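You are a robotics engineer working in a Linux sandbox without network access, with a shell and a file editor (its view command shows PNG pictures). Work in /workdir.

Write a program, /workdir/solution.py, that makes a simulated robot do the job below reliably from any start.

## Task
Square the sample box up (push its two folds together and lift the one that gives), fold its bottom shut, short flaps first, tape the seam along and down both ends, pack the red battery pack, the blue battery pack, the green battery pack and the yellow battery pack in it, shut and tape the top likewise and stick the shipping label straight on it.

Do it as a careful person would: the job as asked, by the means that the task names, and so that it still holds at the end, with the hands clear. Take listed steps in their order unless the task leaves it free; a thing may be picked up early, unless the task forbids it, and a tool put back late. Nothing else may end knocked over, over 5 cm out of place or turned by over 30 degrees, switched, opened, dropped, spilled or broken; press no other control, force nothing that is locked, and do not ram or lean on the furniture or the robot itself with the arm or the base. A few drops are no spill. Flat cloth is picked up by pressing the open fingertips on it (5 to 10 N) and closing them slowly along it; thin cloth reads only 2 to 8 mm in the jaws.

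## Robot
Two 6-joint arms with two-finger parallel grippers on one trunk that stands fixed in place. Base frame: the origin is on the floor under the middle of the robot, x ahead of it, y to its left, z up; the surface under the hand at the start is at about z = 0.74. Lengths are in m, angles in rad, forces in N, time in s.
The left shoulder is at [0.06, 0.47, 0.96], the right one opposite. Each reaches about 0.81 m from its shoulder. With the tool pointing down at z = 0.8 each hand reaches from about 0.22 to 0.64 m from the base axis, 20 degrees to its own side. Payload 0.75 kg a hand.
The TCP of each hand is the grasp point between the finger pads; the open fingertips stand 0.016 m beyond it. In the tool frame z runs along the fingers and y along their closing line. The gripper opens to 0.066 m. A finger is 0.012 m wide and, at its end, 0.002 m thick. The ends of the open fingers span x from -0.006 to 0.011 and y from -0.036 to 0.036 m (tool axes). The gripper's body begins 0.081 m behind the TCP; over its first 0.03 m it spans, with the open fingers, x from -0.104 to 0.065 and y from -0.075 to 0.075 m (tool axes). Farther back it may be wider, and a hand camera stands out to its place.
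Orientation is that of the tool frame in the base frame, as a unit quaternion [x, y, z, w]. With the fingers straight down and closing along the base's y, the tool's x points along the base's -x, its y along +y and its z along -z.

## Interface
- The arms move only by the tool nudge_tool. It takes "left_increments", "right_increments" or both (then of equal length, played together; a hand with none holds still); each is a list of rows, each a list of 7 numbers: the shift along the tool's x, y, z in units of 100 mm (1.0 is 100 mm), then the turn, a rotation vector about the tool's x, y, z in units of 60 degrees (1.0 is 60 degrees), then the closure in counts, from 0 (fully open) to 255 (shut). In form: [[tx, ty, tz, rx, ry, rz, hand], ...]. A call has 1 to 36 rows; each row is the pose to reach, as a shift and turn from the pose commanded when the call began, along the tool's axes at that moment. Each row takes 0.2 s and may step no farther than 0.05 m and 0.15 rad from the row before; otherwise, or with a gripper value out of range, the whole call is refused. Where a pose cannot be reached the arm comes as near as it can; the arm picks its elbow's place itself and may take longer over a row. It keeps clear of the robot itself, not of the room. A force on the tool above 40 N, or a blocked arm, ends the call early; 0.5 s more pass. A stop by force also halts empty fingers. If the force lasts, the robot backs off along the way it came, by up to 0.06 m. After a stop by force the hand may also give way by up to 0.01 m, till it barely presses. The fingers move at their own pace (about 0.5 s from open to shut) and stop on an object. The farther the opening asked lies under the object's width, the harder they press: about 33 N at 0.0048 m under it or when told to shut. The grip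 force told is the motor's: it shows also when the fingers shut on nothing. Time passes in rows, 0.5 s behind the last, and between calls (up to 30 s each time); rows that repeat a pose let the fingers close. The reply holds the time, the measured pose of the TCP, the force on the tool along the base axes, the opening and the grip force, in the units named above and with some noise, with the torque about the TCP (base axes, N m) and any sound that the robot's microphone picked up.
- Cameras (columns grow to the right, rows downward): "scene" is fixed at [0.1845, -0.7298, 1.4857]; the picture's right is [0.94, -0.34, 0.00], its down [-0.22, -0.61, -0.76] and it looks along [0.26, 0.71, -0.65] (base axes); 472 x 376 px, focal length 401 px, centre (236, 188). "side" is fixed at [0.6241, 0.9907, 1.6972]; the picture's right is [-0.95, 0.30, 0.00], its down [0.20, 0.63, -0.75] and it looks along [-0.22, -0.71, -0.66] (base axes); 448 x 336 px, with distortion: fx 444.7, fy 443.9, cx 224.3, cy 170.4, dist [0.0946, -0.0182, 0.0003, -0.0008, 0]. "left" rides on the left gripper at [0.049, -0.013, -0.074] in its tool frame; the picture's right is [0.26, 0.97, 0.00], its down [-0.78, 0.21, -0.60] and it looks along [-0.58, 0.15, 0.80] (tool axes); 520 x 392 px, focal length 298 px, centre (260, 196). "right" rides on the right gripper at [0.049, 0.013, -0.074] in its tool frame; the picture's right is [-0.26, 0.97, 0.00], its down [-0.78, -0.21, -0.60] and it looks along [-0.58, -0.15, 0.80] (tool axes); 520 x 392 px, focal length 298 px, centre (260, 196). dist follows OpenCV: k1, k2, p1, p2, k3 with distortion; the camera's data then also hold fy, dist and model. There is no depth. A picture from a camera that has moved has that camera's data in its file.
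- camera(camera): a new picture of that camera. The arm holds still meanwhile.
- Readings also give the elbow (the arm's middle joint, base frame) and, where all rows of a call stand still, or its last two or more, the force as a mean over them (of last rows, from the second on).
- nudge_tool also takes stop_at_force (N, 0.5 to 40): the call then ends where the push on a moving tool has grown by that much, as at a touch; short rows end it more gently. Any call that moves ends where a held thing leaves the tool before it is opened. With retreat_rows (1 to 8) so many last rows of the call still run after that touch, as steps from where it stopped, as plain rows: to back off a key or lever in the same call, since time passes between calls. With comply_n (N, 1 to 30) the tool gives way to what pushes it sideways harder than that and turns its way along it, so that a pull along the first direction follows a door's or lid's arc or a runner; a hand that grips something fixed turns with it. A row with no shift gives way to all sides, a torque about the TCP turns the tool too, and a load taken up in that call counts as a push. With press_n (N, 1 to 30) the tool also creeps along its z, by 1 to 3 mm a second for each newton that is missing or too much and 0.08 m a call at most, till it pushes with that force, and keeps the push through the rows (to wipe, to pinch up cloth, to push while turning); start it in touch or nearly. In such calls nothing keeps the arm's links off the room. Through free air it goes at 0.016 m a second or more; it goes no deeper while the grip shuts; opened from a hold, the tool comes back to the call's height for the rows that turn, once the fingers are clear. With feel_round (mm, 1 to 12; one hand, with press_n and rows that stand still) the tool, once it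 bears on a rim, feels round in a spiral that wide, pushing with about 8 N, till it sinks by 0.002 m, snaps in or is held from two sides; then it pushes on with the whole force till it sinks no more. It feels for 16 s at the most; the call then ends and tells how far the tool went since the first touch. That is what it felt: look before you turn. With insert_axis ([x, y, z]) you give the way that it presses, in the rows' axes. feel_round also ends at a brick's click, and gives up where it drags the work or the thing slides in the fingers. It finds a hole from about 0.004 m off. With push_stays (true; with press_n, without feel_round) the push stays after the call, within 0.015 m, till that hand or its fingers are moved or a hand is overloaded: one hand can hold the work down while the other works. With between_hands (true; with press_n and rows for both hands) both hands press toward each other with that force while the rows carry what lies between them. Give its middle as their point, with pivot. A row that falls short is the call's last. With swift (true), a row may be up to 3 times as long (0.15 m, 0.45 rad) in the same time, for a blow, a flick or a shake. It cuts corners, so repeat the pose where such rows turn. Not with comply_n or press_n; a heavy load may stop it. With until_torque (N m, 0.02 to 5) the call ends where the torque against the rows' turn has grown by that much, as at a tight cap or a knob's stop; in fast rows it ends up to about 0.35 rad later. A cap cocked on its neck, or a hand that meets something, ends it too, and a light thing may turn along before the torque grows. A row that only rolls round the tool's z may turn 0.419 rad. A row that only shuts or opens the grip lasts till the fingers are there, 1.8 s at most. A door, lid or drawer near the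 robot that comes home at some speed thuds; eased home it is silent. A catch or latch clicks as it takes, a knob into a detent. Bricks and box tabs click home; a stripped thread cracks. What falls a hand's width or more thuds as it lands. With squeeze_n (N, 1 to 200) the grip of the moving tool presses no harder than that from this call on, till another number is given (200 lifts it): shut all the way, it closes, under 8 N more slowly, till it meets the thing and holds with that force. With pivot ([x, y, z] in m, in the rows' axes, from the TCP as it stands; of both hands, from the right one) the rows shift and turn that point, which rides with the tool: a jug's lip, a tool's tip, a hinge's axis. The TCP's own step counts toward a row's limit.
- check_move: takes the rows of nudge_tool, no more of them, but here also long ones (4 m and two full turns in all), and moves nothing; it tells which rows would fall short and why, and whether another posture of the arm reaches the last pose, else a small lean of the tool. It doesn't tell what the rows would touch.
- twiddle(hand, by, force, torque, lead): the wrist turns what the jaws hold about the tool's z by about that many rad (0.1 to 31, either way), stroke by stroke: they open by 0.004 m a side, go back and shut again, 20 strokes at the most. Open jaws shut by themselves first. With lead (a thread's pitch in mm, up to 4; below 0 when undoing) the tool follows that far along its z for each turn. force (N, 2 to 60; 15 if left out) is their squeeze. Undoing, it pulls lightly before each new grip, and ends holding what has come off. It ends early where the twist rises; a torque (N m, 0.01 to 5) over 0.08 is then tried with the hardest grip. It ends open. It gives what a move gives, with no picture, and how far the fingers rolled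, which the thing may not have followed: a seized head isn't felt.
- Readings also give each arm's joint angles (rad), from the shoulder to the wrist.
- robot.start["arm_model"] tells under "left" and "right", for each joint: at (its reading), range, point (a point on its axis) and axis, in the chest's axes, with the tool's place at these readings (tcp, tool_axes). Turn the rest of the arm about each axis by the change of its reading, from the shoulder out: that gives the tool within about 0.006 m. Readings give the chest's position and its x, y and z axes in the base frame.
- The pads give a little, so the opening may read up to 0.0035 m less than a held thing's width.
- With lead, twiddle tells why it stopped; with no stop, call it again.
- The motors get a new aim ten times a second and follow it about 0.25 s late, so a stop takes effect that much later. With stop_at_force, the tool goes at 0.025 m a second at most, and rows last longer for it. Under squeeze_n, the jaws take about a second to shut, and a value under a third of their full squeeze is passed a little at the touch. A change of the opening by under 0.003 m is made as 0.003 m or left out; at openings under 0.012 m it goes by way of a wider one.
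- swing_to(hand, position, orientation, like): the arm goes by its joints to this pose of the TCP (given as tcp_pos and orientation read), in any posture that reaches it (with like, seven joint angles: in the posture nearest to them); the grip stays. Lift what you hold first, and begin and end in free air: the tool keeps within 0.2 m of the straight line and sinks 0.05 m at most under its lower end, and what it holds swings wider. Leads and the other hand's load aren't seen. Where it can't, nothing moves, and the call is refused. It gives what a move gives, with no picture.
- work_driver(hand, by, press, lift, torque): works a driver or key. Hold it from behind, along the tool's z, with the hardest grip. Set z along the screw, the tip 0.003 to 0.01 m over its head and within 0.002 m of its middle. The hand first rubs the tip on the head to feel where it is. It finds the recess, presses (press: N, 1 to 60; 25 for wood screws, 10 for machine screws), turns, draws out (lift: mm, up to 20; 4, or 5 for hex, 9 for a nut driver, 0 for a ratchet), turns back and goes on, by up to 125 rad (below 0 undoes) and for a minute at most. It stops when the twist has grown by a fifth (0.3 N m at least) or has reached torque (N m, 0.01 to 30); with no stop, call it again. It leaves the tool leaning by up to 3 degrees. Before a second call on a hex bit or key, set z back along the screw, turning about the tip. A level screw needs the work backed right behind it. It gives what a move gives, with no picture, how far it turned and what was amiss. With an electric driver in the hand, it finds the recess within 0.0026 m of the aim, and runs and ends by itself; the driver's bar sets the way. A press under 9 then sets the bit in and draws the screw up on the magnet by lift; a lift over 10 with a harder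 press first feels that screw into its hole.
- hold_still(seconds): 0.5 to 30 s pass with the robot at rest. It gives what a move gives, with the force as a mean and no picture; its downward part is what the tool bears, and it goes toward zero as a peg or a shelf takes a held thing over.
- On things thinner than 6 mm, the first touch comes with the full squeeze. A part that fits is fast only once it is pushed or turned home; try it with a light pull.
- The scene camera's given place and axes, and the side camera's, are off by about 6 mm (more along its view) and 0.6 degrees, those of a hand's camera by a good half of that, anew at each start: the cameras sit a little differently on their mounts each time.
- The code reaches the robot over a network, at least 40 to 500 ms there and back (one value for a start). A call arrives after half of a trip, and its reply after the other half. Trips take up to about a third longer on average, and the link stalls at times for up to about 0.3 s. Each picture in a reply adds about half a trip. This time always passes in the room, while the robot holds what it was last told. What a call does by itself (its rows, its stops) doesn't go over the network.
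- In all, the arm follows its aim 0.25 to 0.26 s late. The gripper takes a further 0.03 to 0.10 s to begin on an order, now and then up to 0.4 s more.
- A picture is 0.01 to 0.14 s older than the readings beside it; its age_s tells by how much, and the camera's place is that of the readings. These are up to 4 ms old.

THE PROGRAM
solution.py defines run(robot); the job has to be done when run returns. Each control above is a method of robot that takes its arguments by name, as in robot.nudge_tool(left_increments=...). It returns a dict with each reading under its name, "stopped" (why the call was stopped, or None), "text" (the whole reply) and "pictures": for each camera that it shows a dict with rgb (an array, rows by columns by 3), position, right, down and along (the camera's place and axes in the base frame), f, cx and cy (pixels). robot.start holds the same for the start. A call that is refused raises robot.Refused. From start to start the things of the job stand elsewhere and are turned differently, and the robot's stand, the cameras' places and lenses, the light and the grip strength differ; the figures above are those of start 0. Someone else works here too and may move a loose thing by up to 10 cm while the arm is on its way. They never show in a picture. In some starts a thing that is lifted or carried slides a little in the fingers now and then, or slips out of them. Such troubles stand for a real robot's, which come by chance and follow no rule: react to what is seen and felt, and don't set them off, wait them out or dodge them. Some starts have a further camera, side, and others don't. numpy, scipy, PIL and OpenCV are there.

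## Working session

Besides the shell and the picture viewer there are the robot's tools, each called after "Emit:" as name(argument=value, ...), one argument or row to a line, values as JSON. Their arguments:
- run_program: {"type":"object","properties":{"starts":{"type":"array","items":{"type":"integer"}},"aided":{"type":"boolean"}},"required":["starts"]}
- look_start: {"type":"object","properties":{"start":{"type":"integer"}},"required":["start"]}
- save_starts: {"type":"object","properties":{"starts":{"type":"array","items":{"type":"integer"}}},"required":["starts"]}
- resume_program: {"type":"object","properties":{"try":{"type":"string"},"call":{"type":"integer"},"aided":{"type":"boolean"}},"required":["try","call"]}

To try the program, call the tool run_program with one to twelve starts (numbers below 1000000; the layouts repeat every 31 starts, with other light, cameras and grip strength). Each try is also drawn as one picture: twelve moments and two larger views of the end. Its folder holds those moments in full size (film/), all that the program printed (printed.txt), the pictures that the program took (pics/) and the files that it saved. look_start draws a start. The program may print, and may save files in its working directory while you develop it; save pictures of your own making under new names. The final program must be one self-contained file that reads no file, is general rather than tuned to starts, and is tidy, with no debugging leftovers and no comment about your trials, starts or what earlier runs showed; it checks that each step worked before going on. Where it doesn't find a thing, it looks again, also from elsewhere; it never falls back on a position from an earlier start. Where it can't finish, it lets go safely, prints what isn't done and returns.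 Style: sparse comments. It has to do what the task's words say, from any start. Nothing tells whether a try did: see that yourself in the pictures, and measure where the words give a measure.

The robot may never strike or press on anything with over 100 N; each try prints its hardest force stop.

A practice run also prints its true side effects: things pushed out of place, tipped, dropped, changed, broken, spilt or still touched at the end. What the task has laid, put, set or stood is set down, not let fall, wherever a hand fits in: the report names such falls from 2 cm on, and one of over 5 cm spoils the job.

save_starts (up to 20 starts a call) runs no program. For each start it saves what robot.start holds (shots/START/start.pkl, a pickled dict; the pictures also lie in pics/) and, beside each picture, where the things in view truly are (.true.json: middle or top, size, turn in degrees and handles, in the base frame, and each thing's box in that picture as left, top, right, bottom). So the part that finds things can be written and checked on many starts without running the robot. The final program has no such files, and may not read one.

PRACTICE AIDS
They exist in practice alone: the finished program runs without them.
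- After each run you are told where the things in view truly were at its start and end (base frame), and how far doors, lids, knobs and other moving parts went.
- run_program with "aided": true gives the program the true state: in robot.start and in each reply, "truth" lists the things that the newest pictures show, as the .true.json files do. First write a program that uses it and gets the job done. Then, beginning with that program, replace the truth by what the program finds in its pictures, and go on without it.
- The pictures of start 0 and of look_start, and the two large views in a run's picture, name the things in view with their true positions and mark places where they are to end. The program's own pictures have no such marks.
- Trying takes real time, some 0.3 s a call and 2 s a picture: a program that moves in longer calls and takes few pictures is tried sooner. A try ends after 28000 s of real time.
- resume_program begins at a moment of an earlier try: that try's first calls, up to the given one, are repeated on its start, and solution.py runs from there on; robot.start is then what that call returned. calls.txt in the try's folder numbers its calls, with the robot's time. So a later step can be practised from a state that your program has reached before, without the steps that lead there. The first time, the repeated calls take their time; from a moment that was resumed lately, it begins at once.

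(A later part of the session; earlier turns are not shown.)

```bash
cd /workdir; sed -n 1,420p p/e_job.py
```

```text
# ---------------------------------------------------------------- the job

PACKS = 'red', 'blue', 'green', 'yellow'
FLAT_STATION = np.array([0.375, -0.125, rad(-90)])
FOLD_STATION = np.array([0.365, -0.045, rad(90)])
TAPE_STATION = np.array([0.362, -0.04, 0])
PACK_STATION = np.array([0.365, -0.015, rad(2)])
WORK_AREA = flat(0.36, -0.14, 0), (0.15, 0.235, 1)
HALF_LENGTH, HALF_WIDTH = Carton.LONG + Carton.BOARD, Carton.WIDE + Carton.BOARD
RUBBED = (-0.025, 0), (-0.046, 0), (-0.046, 0.025), (-0.046, -0.025), (0.045, -0.025), (0.045, 0.025), (0.02, 0)
SURVEY = {'left': [[-0.43, 0.46, 1.76, 1.05, 1.83, 0.33], [0.18, -0.12, 2.21, 1.17, 0.63, 0.8],
                   [-0.18, 0.9, 0.92, 1.21, 1.79, 1.51], [0.31, 0.81, 0.83, 1.1, 1.19, 1.62],
                   [1.19, 0.75, 0.73, -0.37, 1.66, 2.35], [1.32, 0.36, 1.27, -0.22, 1.68, 1.35],
                   [0.98, -0.1, 2.42, -1.92, 0.52, -0.39], [1.35, -0.42, 2.39, -1.03, 0.76, -1.27],
                   [1.3, 0.96, 0.66, -1.1, 1.85, -1.86], [0.21, 0.39, 1.34, 0.43, 1.64, -1.08],
                   [0.82, 0.19, 1.59, -0.26, 1.78, -0.61]],
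          'right': [[0.54, -0.13, 2.4, 1.71, 0.45, -0.16], [0.04, 0.83, 0.81, 1.1, 1.87, 0.85],
                    [0.13, -0.11, 2.15, 0.74, 0.37, 2.58], [1.29, 0.08, 2.03, -0.75, 0.35, 2.57],
                    [0.34, 0.98, 0.52, 0.77, 1.58, 2.57], [1.33, 0.7, 0.57, -0.18, 1.93, 1.05],
                    [1.07, -0.03, 2.41, -1.97, 0.47, -0.27], [1.17, 0.98, 0.53, -0.93, 1.8, -1.09],
                    [0.99, 0.46, 1.28, -0.41, 1.92, -1.16], [0.27, 0.87, 0.76, 0.77, 1.8, -0.22],
                    [-0.09, 0.01, 1.77, 0.11, 1.45, 0.69]]}


def swept(points, stations):
    """Where points of a thing come to as it slides through the stations."""
    return np.vstack([apply(flat(*x), points) for a, b in zip(stations, stations[1:]) for x in np.linspace(a, b, 7)[1:]])


class Bench:
    """Where the things on the table are, as last seen."""

    def __init__(self, rig):
        self.rig, self.model, self.at = rig, {}, {}

    def note(self, name, model, x):
        self.model[name], self.at[name] = model, np.array(x, float)
        self.rig.blocks[name] = model.bulk(self.at[name])

    def place(self, name):
        return self.model[name].place(self.at[name])

    def scan(self):
        rig, shots = self.rig, []
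        for h in HANDS:
            rig.park(h)
        for h in HANDS:
            for q in np.array(SURVEY[h]):
                if rig.room(h, q)[0] > 0:
                    rig.go(h, q)
                    view, q = rig.shoot(h)
                    shots.append((h, q, view))
            rig.park(h)
        return shots

    def survey(self):
        rig, shots = self.rig, self.scan()
        calibrate(rig.arm, shots)
        views = [view for *_, view in shots]
        things = {'box': (FlatCarton(), np.r_[FLAT_STATION, FlatCarton.REST]), 'gun': (Gun(), [0.45, -0.55, 0, 0]),
                  'label': (Label(), [0.6, 0.1, 0, 0]), **{name: (Pack(name), [0.45, 0.1, 0, 0]) for name in PACKS}}
        fits = {name: model.fit(views, np.array(x, float), 0.45) for name, (model, x) in things.items()}
        heights = [snap(views, things[name][0], x, np.r_[0.01, 0.01, 0.1, 0.02, [0.002] * (len(x) - 4)],
                        (10, 7, 5, 3, 2, 2))[0][[0, 1, 3]] for name, (x, _) in fits.items()]
        self.level(np.array(heights), views)
        for name, (x, _) in fits.items():
            self.note(name, things[name][0], things[name][0].refine(views, x * (np.arange(len(x)) != 3))[0])
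        grid, wood, seen = top_view(views, 'brown', TABLE, 0.005)
        bare = (wood > 0.6) & seen
        for name in ('box',) + PACKS:
            bare |= outside(rig.blocks[name][0], grid) < 0.012
        self.bare = cv2.distanceTransform(cv2.morphologyEx(bare.astype(np.uint8), cv2.MORPH_CLOSE, np.ones((3, 3))),
                                          cv2.DIST_L2, 5) * 0.005
        rig.floor = 0.79

    def level(self, heights, views):
        """Corrects the calibration so that the things lie on a level table at its height."""
        A = np.c_[np.ones(len(heights)), heights[:, 0] - 0.45, heights[:, 1]]
        z, sx, sy = least_squares(lambda p: np.r_[(A @ p - heights[:, 2]) / 0.001, p / [0.02, 0.015, 0.015]],
                                  np.zeros(3), loss='soft_l1').x
        M = inv(up(about(np.array([0.45, 0, TABLE]), turn([sy, -sx, 0], 1)), z))
        for arm in self.rig.arm.values():
            arm.mount = M @ arm.mount
        for view in views:
            view.place = M @ view.place

    def find(self, name, *guesses, hands=HANDS):
        """Looks at a thing, from new places if need be; guesses are (model, parameters). Tells which one holds."""
        guesses = [(model, x * (np.arange(len(x)) != 3)) for model, x in guesses or [(self.model[name], self.at[name])]]
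        self.rig.blocks[name] = [block for model, x in guesses for block in model.bulk(x)]
        aim, enough, stray = guesses[0], guesses[0][0].enough, guesses[0][0].stray
        for attempt in range(4):
            views = [view for *_, view in self.scan()] if attempt == 2 else self.watch(*aim, hands, attempt % 3)
            fits = [(*model.fit(views, x, 0.01), k) for k, (model, x) in enumerate(guesses)]
            x, score, k = max(fits, key=lambda fit: fit[1])
            if score < enough + 0.2:
                fits = [(*guesses[i][0].fit(views, guesses[i][1], stray if attempt < 2 else 0.6), i)
                        for i in {0, 1 % len(guesses), k, len(guesses) - 1}]
                x, score, k = max([(x, score + 0.07 * (score > enough), k)] + fits, key=lambda fit: fit[1])
            if score > enough:
                self.note(name, guesses[k][0], x)
                return k
            if score > 0.6 * enough:
                aim = guesses[k][0], x
        raise Trouble('the %s is not to be seen' % name)

    def watch(self, model, x, hands, attempt):
        """A view for each of the hands from its side, by the other hand if it cannot get there."""
        target, far, views = model.place(x)[:3, 3], (0.24 if isinstance(model, Slab) else 0.37) + 0.04 * attempt, []
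        for h, k in zip(hands, (1, -1)):
            way = lean([0.55 + k * (0.5 - attempt), -SIDE[h], 0], 35) if len(hands) > 1 or attempt else None
            if hands == [h, h]:
                way = lean([k, (0.6 * attempt - 0.3) * SIDE[h], 0], 16)
                if isinstance(model, Gun):
                    way = lean(k * turn(Z, x[2] + 0.6 * attempt) @ Y, 30)
            try:
                views.append(self.rig.look(h, target, way, far))
            except Trouble:
                self.rig.park(h)
                views.append(self.rig.look(OTHER[h], target, way, far))
        return views

    def unmoved(self, name, h):
        """A last look from just over the thing."""
        view = self.rig.shoot(h)[0]
        model, before = self.model[name], self.at[name]
        x, share = snap([view], model, before, model.spread * 0.3, (12, 8, 5, 3, 3))
        return share * model.likeness([view], x) > 0.6 * model.enough + 0.04 and np.hypot(*(x - before)[:2]) < model.play

    def room(self, points, skip=(), blocks=()):
        """How far points on the table are from the things."""
        blocks = list(blocks) + [block for name in self.model if name not in skip for block in self.rig.blocks[name]]
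        return np.min([np.min([outside(block, points + Z * z) for z in (0.01, 0.075)], 0) for block in blocks], 0)

    def bareness(self, points):
        """How far points on the table are from its edges and from the things that are no part of the job."""
        return sample(self.bare, ((points - ground_map(TABLE, 0.005)[0, 0]) / 0.005)[..., 1::-1])

    def crowding(self, name, points):
        return np.maximum(0, 0.015 - np.minimum(self.room(points, [name]), self.bareness(points))).mean()


class Job:
    def __init__(self, robot):
        self.rig = Rig(robot)
        self.bench = Bench(self.rig)
        self.packed, self.expected, self.berth = [], [], None
        self.gun, self.gun_home, self.gun_rest, self.gun_handled = None, None, None, False
        self.label_home, self.label_goal = None, None

    def attempt(self, action, *args):
        for count in range(6):
            try:
                if count and 'box' in self.bench.at:
                    self.find_box()
                    if self.berth is not None:
                        self.slide_box(self.berth)
                return action(*args)
            except (Trouble, ValueError, ArithmeticError, IndexError, cv2.error) as trouble:
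                print('trouble:', trouble)
                self.recover()
        raise Trouble('all attempts have failed')

    def recover(self):
        """Sets down what is held and takes the hands away."""
        for h in HANDS:
            self.rig.arm[h].point = TIP
            with suppress(Trouble):
                self.lift(h)
        for h in HANDS * 2:
            with suppress(Trouble):
                if h == 'right' and self.gun is not None:
                    self.return_gun()
                self.rig.park(h)

    def lift(self, h):
        rig = self.rig
        for rise in (0.1, 0.05, 0.02):
            q = rig.arm[h].moved(rig.goal[h], rise * unit(Z - 0.5 * rig.aim(h)[:3, 2] * [1, 1, 0]))
            if rig.arm[h].margin(q) > 0:
                return rig.sweep(h, q, step=0.015)

    # ------------------------------------------------------------ packs

    def nearer(self, point):
        return min(HANDS, key=lambda h: np.linalg.norm(point - self.rig.arm[h].base))

    def find_pack(self, name):
        """It may also lie higher or lower than was thought. Should it stand on edge, it is laid down."""
        bench = self.bench
        for _ in range(4):
            heights = [bench.model[name].height] + [Pack.THICK * k for k in (1, 2, 3)]
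            models = [Pack(name, z) for k, z in enumerate(heights) if k == 0 or abs(z - heights[0]) > 0.01]
            k = bench.find(name, *[(model, bench.at[name]) for model in models + [PackOnEdge(name)]],
                           hands=[self.nearer(bench.place(name)[:3, 3])] * 2)
            if k < len(models):
                return
            self.lay_down(name, Pack(name), flat(*self.at(name)), Pack.THICK / 2, 0.023, (55, 38), 110)
        raise Trouble('the %s pack does not lie down' % name)

    def lay_down(self, name, model, T, half, height, rolls, opening, slants=(0, 20, -20, 40, -40)):
        """Grips a thing over T at the height, slides it to where there is room and tips it over its edge, half to the left."""
        bench, inward = self.bench, unit([0.42 - T[0, 3], np.clip(T[1, 3], -0.35, 0.2) - T[1, 3], 0])
        body = apply(flat(*self.at(name)), dots(np.array([0.9, 0.35]) * model.radius))

        def motion(x, roll=0):
            return up(flat(*(plan(T) + x)), 0.002) @ about(half * Y, turn(X, -rad(roll))) @ inv(T)

        def cost(x):
            points = [apply(motion(x * t), body + T[:3, 1] * y) for t, y in ((0.3, 0), (0.6, 0), (1, 0), (1, half + 0.05))]
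            return 300 * bench.crowding(name, np.vstack(points + points[-1:])) + 0.15 * abs(x[2]) + np.hypot(*x[:2])

        shifts = sorted((d * inward + Z * rad(yaw) for d, yaw in product((0, 0.07, 0.14), range(-135, 136, 45))), key=cost)
        ways = list(product(shifts, rolls))
        holds = [(T @ tip(Z * height, lean(X, slant), k * Y), abs(slant) / 30) for slant, k in product(slants, (1, -1))]
        k = self.move(name, holds, [[motion(x * t) for t in (0, 0.5, 1)] + [motion(x, roll * t / 3) for t in (1, 2, 3)]
                                    for x, roll in ways], opening)
        if k is None:
            raise Trouble('the %s is out of reach' % name)
        bench.note(name, model, np.r_[plan(motion(ways[k][0], 90) @ bench.place(name)), 0])

    def grips(self, name, pitches):
        """Tool poses relative to the pack, and their costs."""
        P = self.bench.place(name)
        for pitch, k, along in product(pitches, (1, -1), (0, -0.015, 0.015)):
            tips = apply(P, [[along + x, y, -0.01] for x in (-0.008, 0.008) for y in (-0.038, 0.038)])
            crowding = max(0, 0.006 - self.bench.room(tips, [name]).min())
            yield tip([along, 0, -0.005], lean(X, pitch), k * Y), abs(pitch) / 40 + 25 * abs(along) + 150 * crowding

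    def upright_reach(self, points, h):
        return np.linalg.norm((points - self.rig.arm[h].base)[..., :2], axis=-1) < 0.57

    def table_spots(self, name, h, aside=True):
        """Costs, poses and heights for a pack in easy reach and, if it is to lie aside, out of the way of the work."""
        bench, here = self.bench, self.at(name)
        spots = np.array(list(product(np.arange(0.23, 0.62, 0.01), np.arange(-0.4, 0.45, 0.01), np.arange(6) * np.pi / 6)))
        middles = spots * [1, 1, 0] + Z * TABLE
        good = self.upright_reach(middles, h) & (np.linalg.norm(spots[:, :2] - here[:2], axis=1) > 0.02)
        good &= self.label_room(middles) > 0.07
        good &= (outside(self.open_box(), middles) > 0.09) | (not aside)
        spots, middles = spots[good], middles[good]
        spots[:, 2] = here[2] + wrap(spots[:, 2] - here[2], np.pi)
        body, fingers = (local @ turn(Z, spots[:, 2]).transpose(0, 2, 1) + middles[:, None]
                         for local in (dots(bench.model[name].half), dots((0.008, 0.04), 1)))
        room = np.min([bench.room(body, [name], [WORK_AREA] * aside).min(1), bench.bareness(body).min(1) - 0.003,
                       bench.room(fingers, [name]).min(1), bench.bareness(fingers).min(1)], 0)
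        cost = np.linalg.norm((spots - here) * [1, 1, 0.03], axis=1) + 6 * np.maximum(0, 0.015 - room)
        return [(cost[k], spots[k], Pack.THICK) for k in np.argsort(cost) if room[k] > 0.003]

    def free_spots(self, name, h):
        """A few places out of the way, on the table or on a pack that is to be packed later."""
        found = self.table_spots(name, h)[:24:6]
        for base in PACKS[PACKS.index(name) + 1:]:
            x, height = self.at(base), self.bench.model[base].height + Pack.THICK
            x = np.r_[x[:2], self.at(name)[2] + wrap(x[2] - self.at(name)[2], np.pi)]
            if not self.in_the_way(base) and self.upright_reach(x * [1, 1, 0], h) and not self.covered(base):
                found.append((0.1 + 10 * height + 3 * max(0, 0.2 - x[1]), x, height))
        return found

    def covered(self, name):
        return any(self.bench.model[other].height > self.bench.model[name].height
                   and np.linalg.norm(self.at(other)[:2] - self.at(name)[:2]) < 0.03 for other in PACKS)

    def at(self, name):
        return self.bench.at[name][:3]

    def label_room(self, points):
        return self.bench.room(points, ('box', 'gun') + PACKS)

    def in_the_way(self, name):
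        P = self.bench.place(name)
        return (outside(WORK_AREA, apply(P, dots(self.bench.model[name].half))).min() < 0
                or outside(self.open_box(), P[:3, 3]) < 0.08)

    def easiest(self, options, skip=()):
        """Of options (hand, path, cost, ...): the one that is easiest to do, and its first posture."""
        found = []
        for h in HANDS:
            own = [option for option in options if option[0] == h]
            try:
                k, q, cost = self.rig.choose(h, [option[1] for option in own], [option[2] for option in own],
                                             (*skip, OTHER[h]))
                found.append((cost, own[k], q))
            except Trouble:
                pass
        return min(found, key=lambda e: e[0])[1:] if found else (None, None)

    def approach(self, name, option, q):
        """Brings the hand to the second pose of its path and checks that the thing is still there."""
        rig, (h, path, *_) = self.rig, option
        rig.park(OTHER[h])
        rig.go(h, q, OPEN)
        rig.settle(h, near=0.004)
        rig.follow({h: path[1]}, step=0.012)
        if np.linalg.norm(rig.miss(h)) > 0.025:
            raise Trouble('the %s hand is held up' % h)
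        rig.settle(h)
        if self.bench.unmoved(name, h):
            return True
        rig.follow({h: path[0]})
        return False

    def carry(self, name, option, q):
        """Takes a pack along a path: over, near, grip, ..., near, down. Tells whether it was there to be taken."""
        rig, (h, path, _, model, x) = self.rig, option
        if not self.approach(name, option, q):
            return False
        rig.follow({h: path[2]}, step=0.01)
        rig.settle(h, tries=1, near=0.002)
        rig.jaws(h, SHUT)
        held = inv(path[2]) @ self.bench.place(name)

        def gripped():
            return 0.044 < rig.width[h] < 0.056

        def set_down(*way):
            for T in way[:-1]:
                if not gripped():
                    raise Trouble('the %s pack is not in the fingers' % name)
                rig.follow({h: T})
            rig.settle(h)
            rig.follow({h: up(way[-1], -0.002)}, step=0.004, rest=1)

        def let_go():
            rig.arm[h].carry()
            rig.jaws(h, OPEN)

        rig.arm[h].carry([[k * 0.035, 0, 0.01, 0.032] for k in (-1, 0, 1)], 1.8)
        try:
            set_down(*path[3:])
        except Trouble as trouble:
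            print('trouble:', trouble)
            rig.wait(1)
            if gripped():
                set_down(*[up(T, 0.925 - T[2, 3]) for T in (rig.aim(h), path[2])], up(path[2], 0.008), path[2])
            self.bench.note(name, self.bench.model[name], np.r_[plan(rig.now(h) @ held), 0])
            let_go()
            self.lift(h)
            return False
        self.bench.note(name, model, np.r_[x, 0])
        let_go()
        rig.follow({h: path[-2:-4:-1]})
        return True

    def carries(self, name, goals):
        """Options for carrying a pack to the goals, low over the other packs, or over the label if that is near."""
        P, grips = self.bench.place(name), list(self.grips(name, (0, -12, 12, -25, 25, -40, 40)))
        low = TABLE + 0.03 + max(self.bench.model[other].height for other in PACKS if other not in self.packed)
        for h, cost, x, height in goals:
            D = flat(*x, TABLE + height - Pack.THICK / 2)
            way = np.linspace(P[:3, 3], D[:3, 3], 15) * [1, 1, 0] + Z * TABLE
            level = low if self.label_room(way).min() > 0.07 else TABLE + 0.11
            for L, more in grips:
                A, E = P @ L, D @ L
                high = [up(T, level - S[2, 3]) for T, S in ((A, P), (E, D))]
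                yield h, [up(A, 0.08), up(A, 0.035), A, *high, up(E, 0.008), E], 4 * cost + more, Pack(name, height), x

    def set_aside(self, name):
        """Where no hand can do it at once, the pack is carried or dragged to a place from which one can."""
        here, goals = self.at(name), [(h, *spot) for h in HANDS for spot in self.free_spots(name, h)]
        if not goals:
            raise Trouble('there is no room for the %s pack' % name)
        hand, _, goal, _ = min(goals, key=lambda goal: goal[1])
        relays = [spot for spot in self.table_spots(name, hand, not self.in_the_way(name))
                  if np.hypot(*(goal - spot[1])[:2]) < np.hypot(*(goal - here)[:2]) - 0.04]
        for choices in (goals, [(h, *spot) for h in HANDS for spot in relays[:48:12]]):
            option, q = self.easiest(list(self.carries(name, choices)), [name])
            if option:
                return self.carry(name, option, q)

        def effort(spot):
            way = np.vstack([apply(flat(*x), dots(self.bench.model[name].half)) for x in np.linspace(here, spot[1], 9)])
            return spot[0] + 30 * max(0, 0.003 - self.bench.room(way, [name]).min())

        spots = [spot for h in HANDS for spot in self.table_spots(name, h)[:450:3]] or relays[:600:3]
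        if not spots:
            raise Trouble('there is no room for the %s pack' % name)
        return self.drag(name, [min(spots, key=effort)[1]])

    def tidy(self, needed):
        """Sets packs aside, the last to be packed first, so that they can lie on one another if room is short."""
        for _ in range(12):
            names = [name for name in PACKS[::-1] if needed(name) and not self.covered(name)]
            if not names:
                return
            name = next((name for name in names if any(self.free_spots(name, h) for h in HANDS)), None)
            if name is None:
                raise Trouble('there is no room for the packs')
            self.find_pack(name)
            if needed(name) and self.set_aside(name):
                self.find_pack(name)
        raise Trouble('the packs cannot be set aside')

    def far_off(self, name):
        x = self.at(name) * [1, 1, 0]
        return min(np.linalg.norm((x - arm.base)[:2]) for arm in self.rig.arm.values()) > 0.585

    def pack(self, name):
        """The packs go crosswise in one stack, between the short flaps."""
        bench = self.bench
        if self.in_box(name):
            return
        self.find_box()
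        top, a, b = self.rim()
        model = Pack(name, Carton.BOARD + Pack.THICK * (len(self.packed) + 1))
        x = np.r_[top[:2], np.arctan2(b[1], b[0])]
        for _ in range(4):
            self.find_pack(name)
            options = []
            for h, k, (L, cost) in product(HANDS, (1, -1), self.grips(name, [0])):
                A = bench.place(name) @ L
                D = tip(np.r_[top[:2], TABLE + model.height - 0.015], -Z, k * a)
                over = [up(shift(D, b * SIDE[h] * y), z - D[2, 3]) for y, z in ((0.07, 0.935), (0, 0.875))]
                out = up(shift(A, (self.rig.arm[h].base - A[:3, 3]) * [0.08, 0.08, 0]), 0.925 - A[2, 3])
                options.append((h, [up(A, 0.08), up(A, 0.035), A, up(A, 0.05), out, *over, up(D, 0.008), D], cost, model, x))
            option, q = self.easiest(options, [name])
            if not option:
                self.set_aside(name)
```

```bash
cd /workdir; sed -n 420,830p p/e_job.py
```

```text
                self.set_aside(name)
            elif self.carry(name, option, q):
                self.rig.follow({option[0]: option[1][5]})
            if self.in_box(name):
                return
        raise Trouble('the %s pack cannot be packed' % name)

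    def in_box(self, name):
        """Looks into the box if the pack was last known to be near it."""
        middle = flat(*self.at('box'), TABLE + 0.05)
        if np.linalg.norm((self.at(name) - self.at('box'))[:2]) < 0.16:
            view = self.rig.look('left', middle[:3, 3], -Z, 0.3)
            points = apply(middle, dots((0.1, 0.065), 0.004))
            if sample(shade(view.rgb, name) * view.free, view.project(points)).mean() > 0.04:
                self.packed.append(name)
                self.rig.blocks[name] = []
        return name in self.packed

    def drag(self, name, stations, spot=None, turns=(-28, 28)):
        """Slides a thing by pressing the open fingertips on its middle or on the spot; as far as it can."""
        rig, here = self.rig, self.at(name)
        spot = Z * self.bench.model[name].height if spot is None else apply(inv(flat(*here)), spot)
        for share, twists in product((1, 0.5, 0.25), ([0], turns)):
            places, options = here + (np.array([here, *stations]) - here) * share, []
            for h, twist, tilt, k in product(HANDS, twists, (0, -18, 18, -35, 35, -43, 43, -50, 50), (1, -1)):
                way = [flat(*x) @ pose(spot, turn(Z, rad(twist))) @ tip([0, 0, 0], lean(Y, tilt), k * X) for x in places]
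                options.append((h, [up(way[0], 0.08), up(way[0], 0.035), *way, up(way[-1], 0.07)], abs(tilt) / 25))
            option, q = self.easiest(options, [name])
            if option:
                break
        else:
            raise Trouble('the %s is out of reach' % name)
        if not self.approach(name, option, q):
            return False
        h, path, _ = option
        rig.follow({h: [path[2], (path[2], -7 * Z)]}, step=0.006)
        for A, B in zip(path[2:], path[3:-1]):
            force = 3 * unit(B[:3, 3] - A[:3, 3] + 1e-9) - 7 * Z
            rig.follow({h: [(A, force), (B, force)]}, step=0.01, swing=0.05)
        rig.follow({h: path[-2:]}, step=0.012)
        self.bench.note(name, self.bench.model[name], np.r_[places[-1], self.bench.at[name][3:]])
        return True

    def slide(self, name, holds, stations, opening):
        """Slides a thing over the table; tells how far it could, or None."""
        here = self.at(name)
        places = np.vstack([here] + [np.linspace(a, b, 5)[1:] for a, b in zip([here, *stations], stations)])
        motions = [up(flat(*x), 0.002) @ inv(flat(*here)) for x in places]
        counts = [(len(places) - 1) // n for n in (1, 2, 4)]
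        k = self.move(name, holds, [motions[:count + 1] for count in counts], opening)
        return None if k is None else places[counts[k]]

    def move(self, name, holds, ways, opening):
        """Moves a thing the first way that can be done, by the easiest hold (a tool pose and a cost); tells which."""
        rig, back = self.rig, pose(-0.07 * Z)
        for k, motions in enumerate(ways):
            option, q = self.easiest([(h, [T @ back, T, *[M @ T for M in motions], motions[-1] @ T @ back], cost)
                                      for h, (T, cost) in product(HANDS, holds)], [name])
            if option:
                break
        else:
            return None
        h, (_, T, *way, away), _ = option
        rig.park(OTHER[h])
        rig.go(h, q, opening)
        rig.follow({h: T @ pose(-0.04 * Z)})
        rig.settle(h)
        rig.follow({h: T}, step=0.01)
        rig.jaws(h, SHUT)
        rig.follow({h: way}, step=0.008, swing=0.06)
        rig.settle(h, tries=1)
        rig.jaws(h, opening)
        rig.follow({h: away})
        return k

    # ------------------------------------------------------------ the box

    def find_box(self):
        """Tells apart what the last action was expected to bring about and the state before it."""
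        self.bench.find('box', *self.expected, (self.bench.model['box'], self.bench.at['box']))
        self.expected = []

    def flaps(self):
        return np.degrees(self.bench.at['box'][5:])

    def expect(self, long=None, short=None):
        x = self.bench.at['box'].copy()
        for k, angle in ((5, long), (7, short)):
            if angle is not None:
                x[k:k + 2] = rad(angle)
        self.expected = [(self.bench.model['box'], x)]

    def rim(self):
        """The middle of the upright box at the height of the long flaps' hinges, its length and its width axis."""
        B = self.bench.place('box')
        return B[:3, 3] + Z * Carton.RIM, B[:3, 0], B[:3, 1]

    def bring_box(self):
        def room_to_bend(x):
            return self.label_room(apply(flat(*x), dots((0.24, 0.121)) - 0.05 * X)).min()

        goal = FLAT_STATION + Y * np.clip(self.at('gun')[1] + 0.46, -0.06, 0)
        goal[0] -= np.clip(0.02 - room_to_bend(goal), 0, 0.015)
        for attempt in range(6):
            self.find_box()
            here = self.at('box')
            spare = min(here[0] - 0.19 * np.cos(here[2]) - 0.338, room_to_bend(here) - 0.004)
            if (np.abs(here - goal) < [0.014, 0.018, 0.26 + 0.03 * attempt]).all() and spare > -0.003 * attempt:
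                return
            beyond = goal + (goal - here) * [0.04, 0.08, 0] + Z * np.clip(goal[2] - here[2], -0.2, 0.2)
            ways = [[here + (beyond - here) * share, beyond]
                    for share in ([0.5, 0.5, 0.5], [0.9, 0.1, 0.9], [0.1, 0.9, 0.1], [0.9, 0.1, 0.1], [0.3, 0.3, 0.9])]
            if np.hypot(*(goal - here)[:2]) < 0.15 * abs(goal[2] - here[2]):  # it turns only while it slides
                ways = [[(here + beyond) / 2 + 0.045 * k * Y, beyond] for k in (1, -1)]

            def room(way):
                return min(0.02, self.bench.room(swept(dots((0.187, 0.121), 0.03), [here, *way]), ['box']).min())

            self.drag('box', max(ways, key=room))
        raise Trouble('the flat box does not come to its place')

    def choices(self, paths):
        return {h: self.rig.choose(h, paths[h], None, ('box', OTHER[h])) for h in HANDS}

    def both(self, paths, grips):
        """Brings both hands to the starts of their paths, each given as a list of choices; tells which were taken."""
        rig = self.rig
        for checked in (False, True):
            chosen = self.choices(paths)
            if rig.room('left', chosen['left'][1])[0] < min(0.04, rig.room('left', chosen['left'][1], skip=['right'])[0]):
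                rig.park('right')
            for h, grip in zip(HANDS, grips):
                rig.go(h, chosen[h][1], grip)
            if checked or self.confirm_box(HANDS):
                return {h: chosen[h][0] for h in HANDS}

    def confirm_box(self, hands):
        """Checks that the box is still there; tells whether the hands could see that without moving."""
        if any(self.bench.unmoved('box', h) for h in hands):
            return True
        before = self.at('box')
        self.bench.find('box', hands=hands)
        if (np.abs(self.at('box') - before) > [0.005, 0.005, 0.04]).any():
            raise Trouble('the box has been moved')
        return False

    def square(self):
        for attempt in range(5):
            x = self.bench.at['box']
            if -9 < np.degrees(x[4]) < 3.5 + attempt:
                return
            if x[4] > rad(80):
                self.bench.note('box', FlatCarton(), np.r_[x[:3], FlatCarton.REST])
                if np.abs(x[:2] - FLAT_STATION[:2]).max() > 0.07 or attempt > 1:
                    self.bring_box()
            self.bend_box()
        raise Trouble('the box is not square')

    def bend_box(self):
        """The left hand stops one fold; the right pushes the other up, then holds the box bent past square."""
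        rig, x = self.rig, self.bench.at['box']
        s, first = turn(Z, x[2]) @ X, 90 - np.degrees(x[4])
        c = np.r_[x[:2], TABLE] - s * Carton.WIDE * np.sin(x[4])

        def stop(d, z):
            return tip(c + s * (d - Carton.LONG) + Z * z, lean(s, 35), -s, TIP - 0.001 * Y)

        def fold(angle):
            return c + s * (Carton.LONG + 0.15 * np.cos(rad(angle))) + Z * (Carton.BOARD + 0.15 * np.sin(rad(angle)))

        def prod(angle, out=0.0, z=0.0):
            depth = np.interp(angle, [12, 35], [0.0005, 0.013])
            return tip(fold(angle) + s * out + Z * z, lean(-s, 20), -s, TIP - 0.033 * Y - depth * Z)

        def pushed(angle, force):
            return prod(angle), force * unit(c - Carton.LONG * s + Z * Carton.BOARD - fold(angle))

        def roof(angle, lift=0.0):
            p = fold(angle) - s * np.interp(angle, [90, 120], [0.06, 0.056]) + Z * (Carton.BOARD + lift)
            T = tip(p, lean(-s, np.interp(angle, [100, 125], [14, 7])), -s, TIP + 0.033 * Y)
            return about(fold(angle), turn(Z, rad(20))) @ T

        self.both({'left': [[stop(-0.005, 0.08), stop(0, 0)]],
                   'right': [[prod(first, 0.01, 0.07), prod(first), roof(90), roof(140)]]}, (SHUT, OPEN))
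        rig.follow({'left': stop(-0.007, 0.008), 'right': prod(first, 0.012, 0.004)}, step=0.01)
        rig.settle(*HANDS)
        rig.follow({'left': [stop(-0.005, 0), (stop(-0.005, 0), -4 * Z)], 'right': [prod(first, 0.006)] * 2}, step=0.004)
        rig.settle('right')
        c = c - s * 0.004
        S = stop(-0.001, 0)
        self.expected = [(Carton('side'), np.r_[(c + s * Carton.WIDE * np.sin(a))[:2], x[2], 0, a, np.zeros(4)])
                         for a in rad([0, -9, 9, 20, 35, 50, 65])]

        def squeeze(*stations):
            """Gives the distance between the folds."""
            for angle, force in stations:
                rig.follow({'left': (S, max(0, force - 3) * s - 4 * Z), 'right': pushed(angle, force)}, step=0.004)
            return np.linalg.norm(apply(rig.now('left'), TIP) - apply(rig.now('right'), TIP - 0.033 * Y))

        def gives(start, force):
            squeeze((start, 0))
            rig.steer('right', s)
            if squeeze((start, force)) - squeeze((6, force), (12, 0.8 * force), (25, 8)) > 0.0035:
                return True
            squeeze((12, 8), (2, 8), (2, 0))
            return False

        if first < 8 and not any(gives(*way) for way in ((2, 18), (1.4, 22), (2.6, 24))):
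            raise Trouble('neither fold of the box gives')
        rig.follow({'left': [(S, -4 * Z)] * 4, 'right': [pushed(angle, 4) for angle in np.linspace(max(first, 40), 82, 4)]},
                   step=0.01)
        rig.follow({'right': [(roof(85), -2 * s), (roof(85), -2 * s - 5 * Z)]}, step=0.005)
        rig.follow({'left': [stop(-0.002, 0.002), stop(-0.05, 0.05), stop(-0.13, 0.2)]})
        for angle, force in ((95, 5), (110, 3), (125, 1), (137, 0)):
            rig.follow({'right': [(roof(angle - 7), -force * Z - s), (roof(angle), -force * Z)]}, step=0.01)
        rig.wait(np.clip(0.5 * (90 - first), 1, 5))
        rig.follow({'right': [roof(125, 0.002), roof(110, 0.005), roof(100, 0.015), roof(100, 0.08)]}, step=0.008)
        self.find_box()

    def tipping(self, model, goal, hold, way):
        """The motions of the box, the way from it to the left hand, and each hand's choice of holds and paths."""
        B, G = self.bench.place('box'), model.place(goal)
        lengthwise = abs(B[1, 0]) > 0.7
        n = unit((B[:3, 0] if lengthwise else B[:3, 1]) * [1, 1, 0])
        n, half = n * np.sign(n[1]), HALF_LENGTH if lengthwise else HALF_WIDTH
        c = apply(B, hold)
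        spin = wrap(goal[2] - np.arctan2(n[1], n[0]), np.pi / 2)
        end = G[:3, 3] + turn(Z, spin) @ turn(n, way * np.pi / 2) @ (c - B[:3, 3])
        level = TABLE + 0.172 if way else c[2] + 0.012
        stations = [(c + 0.012 * Z, 0), *[([0.355, c[1] + (end[1] - c[1]) * t, level], t) for t in np.linspace(0, 1, 7)],
                    (end + 0.012 * Z, 1), (end, 1)]
        motions = [pose(p, turn(Z, spin * t) @ turn(n, way * np.pi / 2 * t)) @ pose(-c) for p, t in stations]
        d, holds, paths = lean(np.cross(n, Z), 15 + 45 * way), {h: [] for h in HANDS}, {h: [] for h in HANDS}
        for (h, k), slant, flip in product(SIDE.items(), (25, 33, 40), (1, -1)):
            z, y = d * np.sin(rad(slant)) - k * n * np.cos(rad(slant)), flip * np.cross(d, n)
            point = np.array([0.009 if frame(z, y)[:, 0] @ n * k < 0 else -0.003, 0, 0.016])
            T = tip(c + k * n * half, z, y, point)
            holds[h].append((T, point))
            paths[h].append([shift(T, k * n * 0.04 + Z * 0.1), T, *[M @ T for M in motions],
                             motions[-1] @ shift(T, k * n * 0.012)])
        return motions, n, holds, paths

    def tip_box(self, model, station, hold, way, *beyond):
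        """Takes the box between both hands, tips it a quarter turn away (1), back (-1) or not at all, and sets it
        down as near the station as fits. Beyond is what it would be if it tipped on by itself."""
        rig, self.berth, plans = self.rig, None, []
        for dy in (0, -0.03, -0.06, -0.09, -0.12, 0.03):
            goal = np.r_[station + Y * dy, np.zeros(6)]
            tipping = self.tipping(model, goal, hold, way)
            with suppress(Trouble):
                plans.append((40 * abs(dy) + sum(cost for *_, cost in self.choices(tipping[-1]).values()), goal, *tipping))
        if not plans:
            raise Trouble('there is no room to turn the box over')
        _, goal, motions, n, holds, paths = min(plans, key=lambda e: e[0])
        taken, T, force = self.both(paths, (SHUT, OPEN)), {}, 9 if model.other_end else 7
        self.expected = [(model, goal)] + [(other, goal + np.eye(9)[2] * yaw) for other, yaw in beyond]
        for h in HANDS:
            T[h], rig.arm[h].point = holds[h][taken[h]]

        def squeezed(M):
            return {h: (M @ T[h], -force * k * M[:3, :3] @ n) for h, k in SIDE.items()}

        rig.follow({h: shift(T[h], k * n * 0.012) for h, k in SIDE.items()})
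        rig.settle(*HANDS, near=0.002)
        rig.follow({h: [T[h], squeezed(np.eye(4))[h]] for h in HANDS}, step=0.005)
        rig.follow({h: [squeezed(M)[h] for M in motions[:-1]] for h in HANDS}, step=0.012, swing=0.07)
        down = motions[-1]
        for h in HANDS:
            rig.steer(h, down[:3, :3] @ n)
        rig.follow(squeezed(down), step=0.004, rest=1)
        rig.follow({h: [shift(down @ T[h], k * down[:3, :3] @ n * y + Z * z) for y, z in ((0, 0), (0.012, 0), (0.04, 0.1))]
                    for h, k in SIDE.items()}, step=0.012)
        for h in HANDS:
            rig.arm[h].point = TIP
        self.find_box()

    def stand_up(self):
        for _ in range(4):
            if self.bench.model['box'].stance == 'upright':
                return
            if abs(wrap(self.at('box')[2] - np.pi / 2, np.pi)) > 0.36:
                self.tip_box(Carton('side'), FOLD_STATION * [1, 1, np.sign(wrap(self.at('box')[2]))], 0 * Z, 0)
            else:
                self.tip_box(Carton('upright'), FOLD_STATION, 0 * Z, 1)
        raise Trouble('the box does not stand up')

    def turn_over(self):
        """From bottom up on to its end, and on to its bottom."""
        on_end, upright = Carton('end', 90), Carton('upright', 90)
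        for _ in range(6):
            model, (_, y, yaw) = self.bench.model['box'], self.at('box')
            if model.stance == 'end':
                way = int(np.sign(np.cos(yaw)))
                self.tip_box(upright, self.station(), -0.015 * Z, way, (on_end, np.pi * (way > 0)))
            elif not model.other_end:
                self.tip_box(on_end, np.array([0.35, y, 0]), -0.015 * Z, 1, (upright, 0))
            else:
                return
        raise Trouble('the box does not turn over')

    def station(self):
        """The place for packing, shifted if the tape gun would come near the label feeder."""
        spots = PACK_STATION + np.outer(np.arange(-4, 5) * 0.01, Y)
        heads = np.array([apply(flat(*x), dots((0.02, 0.035), 0.01) + X * (HALF_LENGTH + 0.035)) for x in spots])
        room = self.label_room(heads).min(1)
        return spots[np.argmin(np.abs(spots - PACK_STATION)[:, 1] + 3 * np.maximum(0, 0.012 - room))]

    def open_box(self):
        return flat(*self.station()), (0.114, 0.127, 1)

    def slide_box(self, station):
        """Slides and turns the standing box by one long flap."""
        self.berth = station
        for _ in range(4):
            top, a, b = self.rim()
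            here, model, x = self.at('box'), self.bench.model['box'], self.bench.at['box']
            goal = np.r_[station[:2], here[2] + wrap(station[2] - here[2] - 0.7, np.pi) + 0.7]
            if (np.abs(here - goal) < [0.008, 0.012, 0.06]).all():
                return
            holds = []
            for (side, angle), k in product(zip((b, -b), rad(self.flaps())), (1, -1)):
                T = tip(top + side * 0.0768 - lean(side, np.degrees(angle)) * 0.05, lean(side, np.degrees(angle) * 0.8), k * side)
                holds.append((T, 3 * abs(angle)))
            self.expected = [(model, np.r_[station, x[3:] if abs(goal[2] - station[2]) < 1 else x[[3, 4, 6, 5, 8, 7]]]),
                             (model, np.r_[(here + goal) / 2, x[3:]])]
            way = np.linspace(here, goal, 5)[1:]
            if abs(goal[2] - here[2]) > 0.3:
                way[:3, 0] -= np.clip(0.165 - self.label_room(way * [1, 1, 0] + Z * TABLE).min(), 0, 0.03)
            if self.slide('box', holds, way, 110 if self.flaps()[:2].max() < 25 else 160) is None:
                break
            self.find_box()
        raise Trouble('the box does not come to its place')

    def fold_short_flaps(self):
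        for attempt in range(4):
            if self.flaps()[2:].min() > 87 - attempt:
                return
            self.bend_short_flaps()
        raise Trouble('a short flap stands up again')

    def bend_short_flaps(self):
        """Both are held bent far in, so that they stay down."""
        rig = self.rig
        top, a, b = self.rim()
        top, first = top - Z * (Carton.RIM - Carton.LOW_RIM), np.clip(self.flaps()[2:].min() - 5, 0, 80)
        ends = {self.nearer(top + a): a, OTHER[self.nearer(top + a)]: -a}

        def press(h, angle, way=None):
            e, radius, (flip, more) = ends[h], np.interp(angle, [60, 130], [0.055, 0.042]), way or taken[h]
            n = e * np.cos(rad(angle)) + Z * np.sin(rad(angle))
            z = lean(-e, np.interp(angle, [95, 145], [20, 4]))
            if e[0] > 0.7:
                z = a * np.tan(rad(np.interp(angle, [0, 90, 130], [8, 0, -3]))) - Z
                z = z - SIDE[h] * b * np.tan(rad(more + np.interp(angle, [0, 60, 130], [32, 24, 14])))
            p = top + e * 0.1118 + (Z * np.cos(rad(angle)) - e * np.sin(rad(angle))) * radius + n * 0.003
            return tip(p, z, flip * a), -n * 0.16 / radius

        def outside_flap(h, z, way=None):
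            T, force = press(h, first, way)
            return shift(T, Z * z - 0.015 * unit(force))

        ways = list(product((1, -1), (0, 4)))
        paths = {h: [[outside_flap(h, 0.03 + first / 1500, way), outside_flap(h, 0, way)]
                     + [press(h, angle, way)[0] for angle in np.linspace(first, 152, 6)] for way in ways] for h in HANDS}
        taken = {h: ways[k] for h, k in self.both(paths, (SHUT, SHUT)).items()}
        self.expect(short=90)
        rig.follow({h: outside_flap(h, 0) for h in HANDS})
        rig.settle(*HANDS, near=0.002)
        rig.follow({h: [press(h, angle) for angle in np.linspace(first, 90, 7)] for h in HANDS}, step=0.008)
        for h in HANDS:
            rig.steer(h, Z)
        rig.follow({h: [press(h, angle) for angle in np.linspace(100, 152, 6)] for h in HANDS}, step=0.008)
        rig.wait(5 if first < 45 else 2)
        rig.follow({h: [press(h, 125)[0], press(h, 100)[0], shift(press(h, 90)[0], Z * 0.1 + k * Y * 0.04)]
                    for h, k in SIDE.items()}, step=0.01)
        self.find_box()

    def on_long_flap(self, h, angle, outer, slant):
        """The tool pose with the fingertips on the outer or inner face of a long flap, and the way to push."""
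        top, a, b = self.rim()
        e = SIDE[h] * b
        n = (e * np.cos(rad(angle)) + Z * np.sin(rad(angle))) * (1 if outer else -1)
        p = top + e * 0.0768 + (Z * np.cos(rad(angle)) - e * np.sin(rad(angle))) * 0.055 + n * (0.002 if outer else 0.004)
        return tip(p, lean(-e, slant), b), -n

    def fold_long_flaps(self):
        rig, first = self.rig, self.flaps()[:2].min()

        def press(h, angle, force=None):
            T, way = self.on_long_flap(h, angle, True, np.interp(angle, [-45, 0, 60], [55, 35, 30]))
            return T, way * (5 * np.clip((angle - first) / 60 + 0.1, 0, 1) if force is None else force)

        def off(h, y, z):
            return shift(press(h, first)[0], SIDE[h] * self.rim()[2] * y + Z * z)

        self.both({h: [[off(h, 0.05, 0.04), press(h, first)[0], press(h, 90)[0]]] for h in HANDS}, (SHUT, SHUT))
        self.expect(long=50, short=90)
        rig.follow({h: [off(h, 0.04, 0), shift(press(h, first)[0], -0.008 * press(h, first, 1)[1])] for h in HANDS})
        rig.settle(*HANDS, near=0.002)
        rig.follow({h: [press(h, angle) for angle in np.linspace(first, 80, 13)] + [press(h, 90), press(h, 90, 11)]
                    for h in HANDS}, step=0.008, rest=1)
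        rig.follow({h: [press(h, angle)[0] for angle in (85, 65, 45)] + [shift(press(h, 45)[0], Z * 0.06 + k * Y * 0.1)]
                    for h, k in SIDE.items()}, step=0.012)
        self.find_box()
        if self.flaps()[:2].min() < 38:
            raise Trouble('a long flap stands up again')

    def spread_long_flaps(self):
        rig = self.rig

        def press(h, angle):
```

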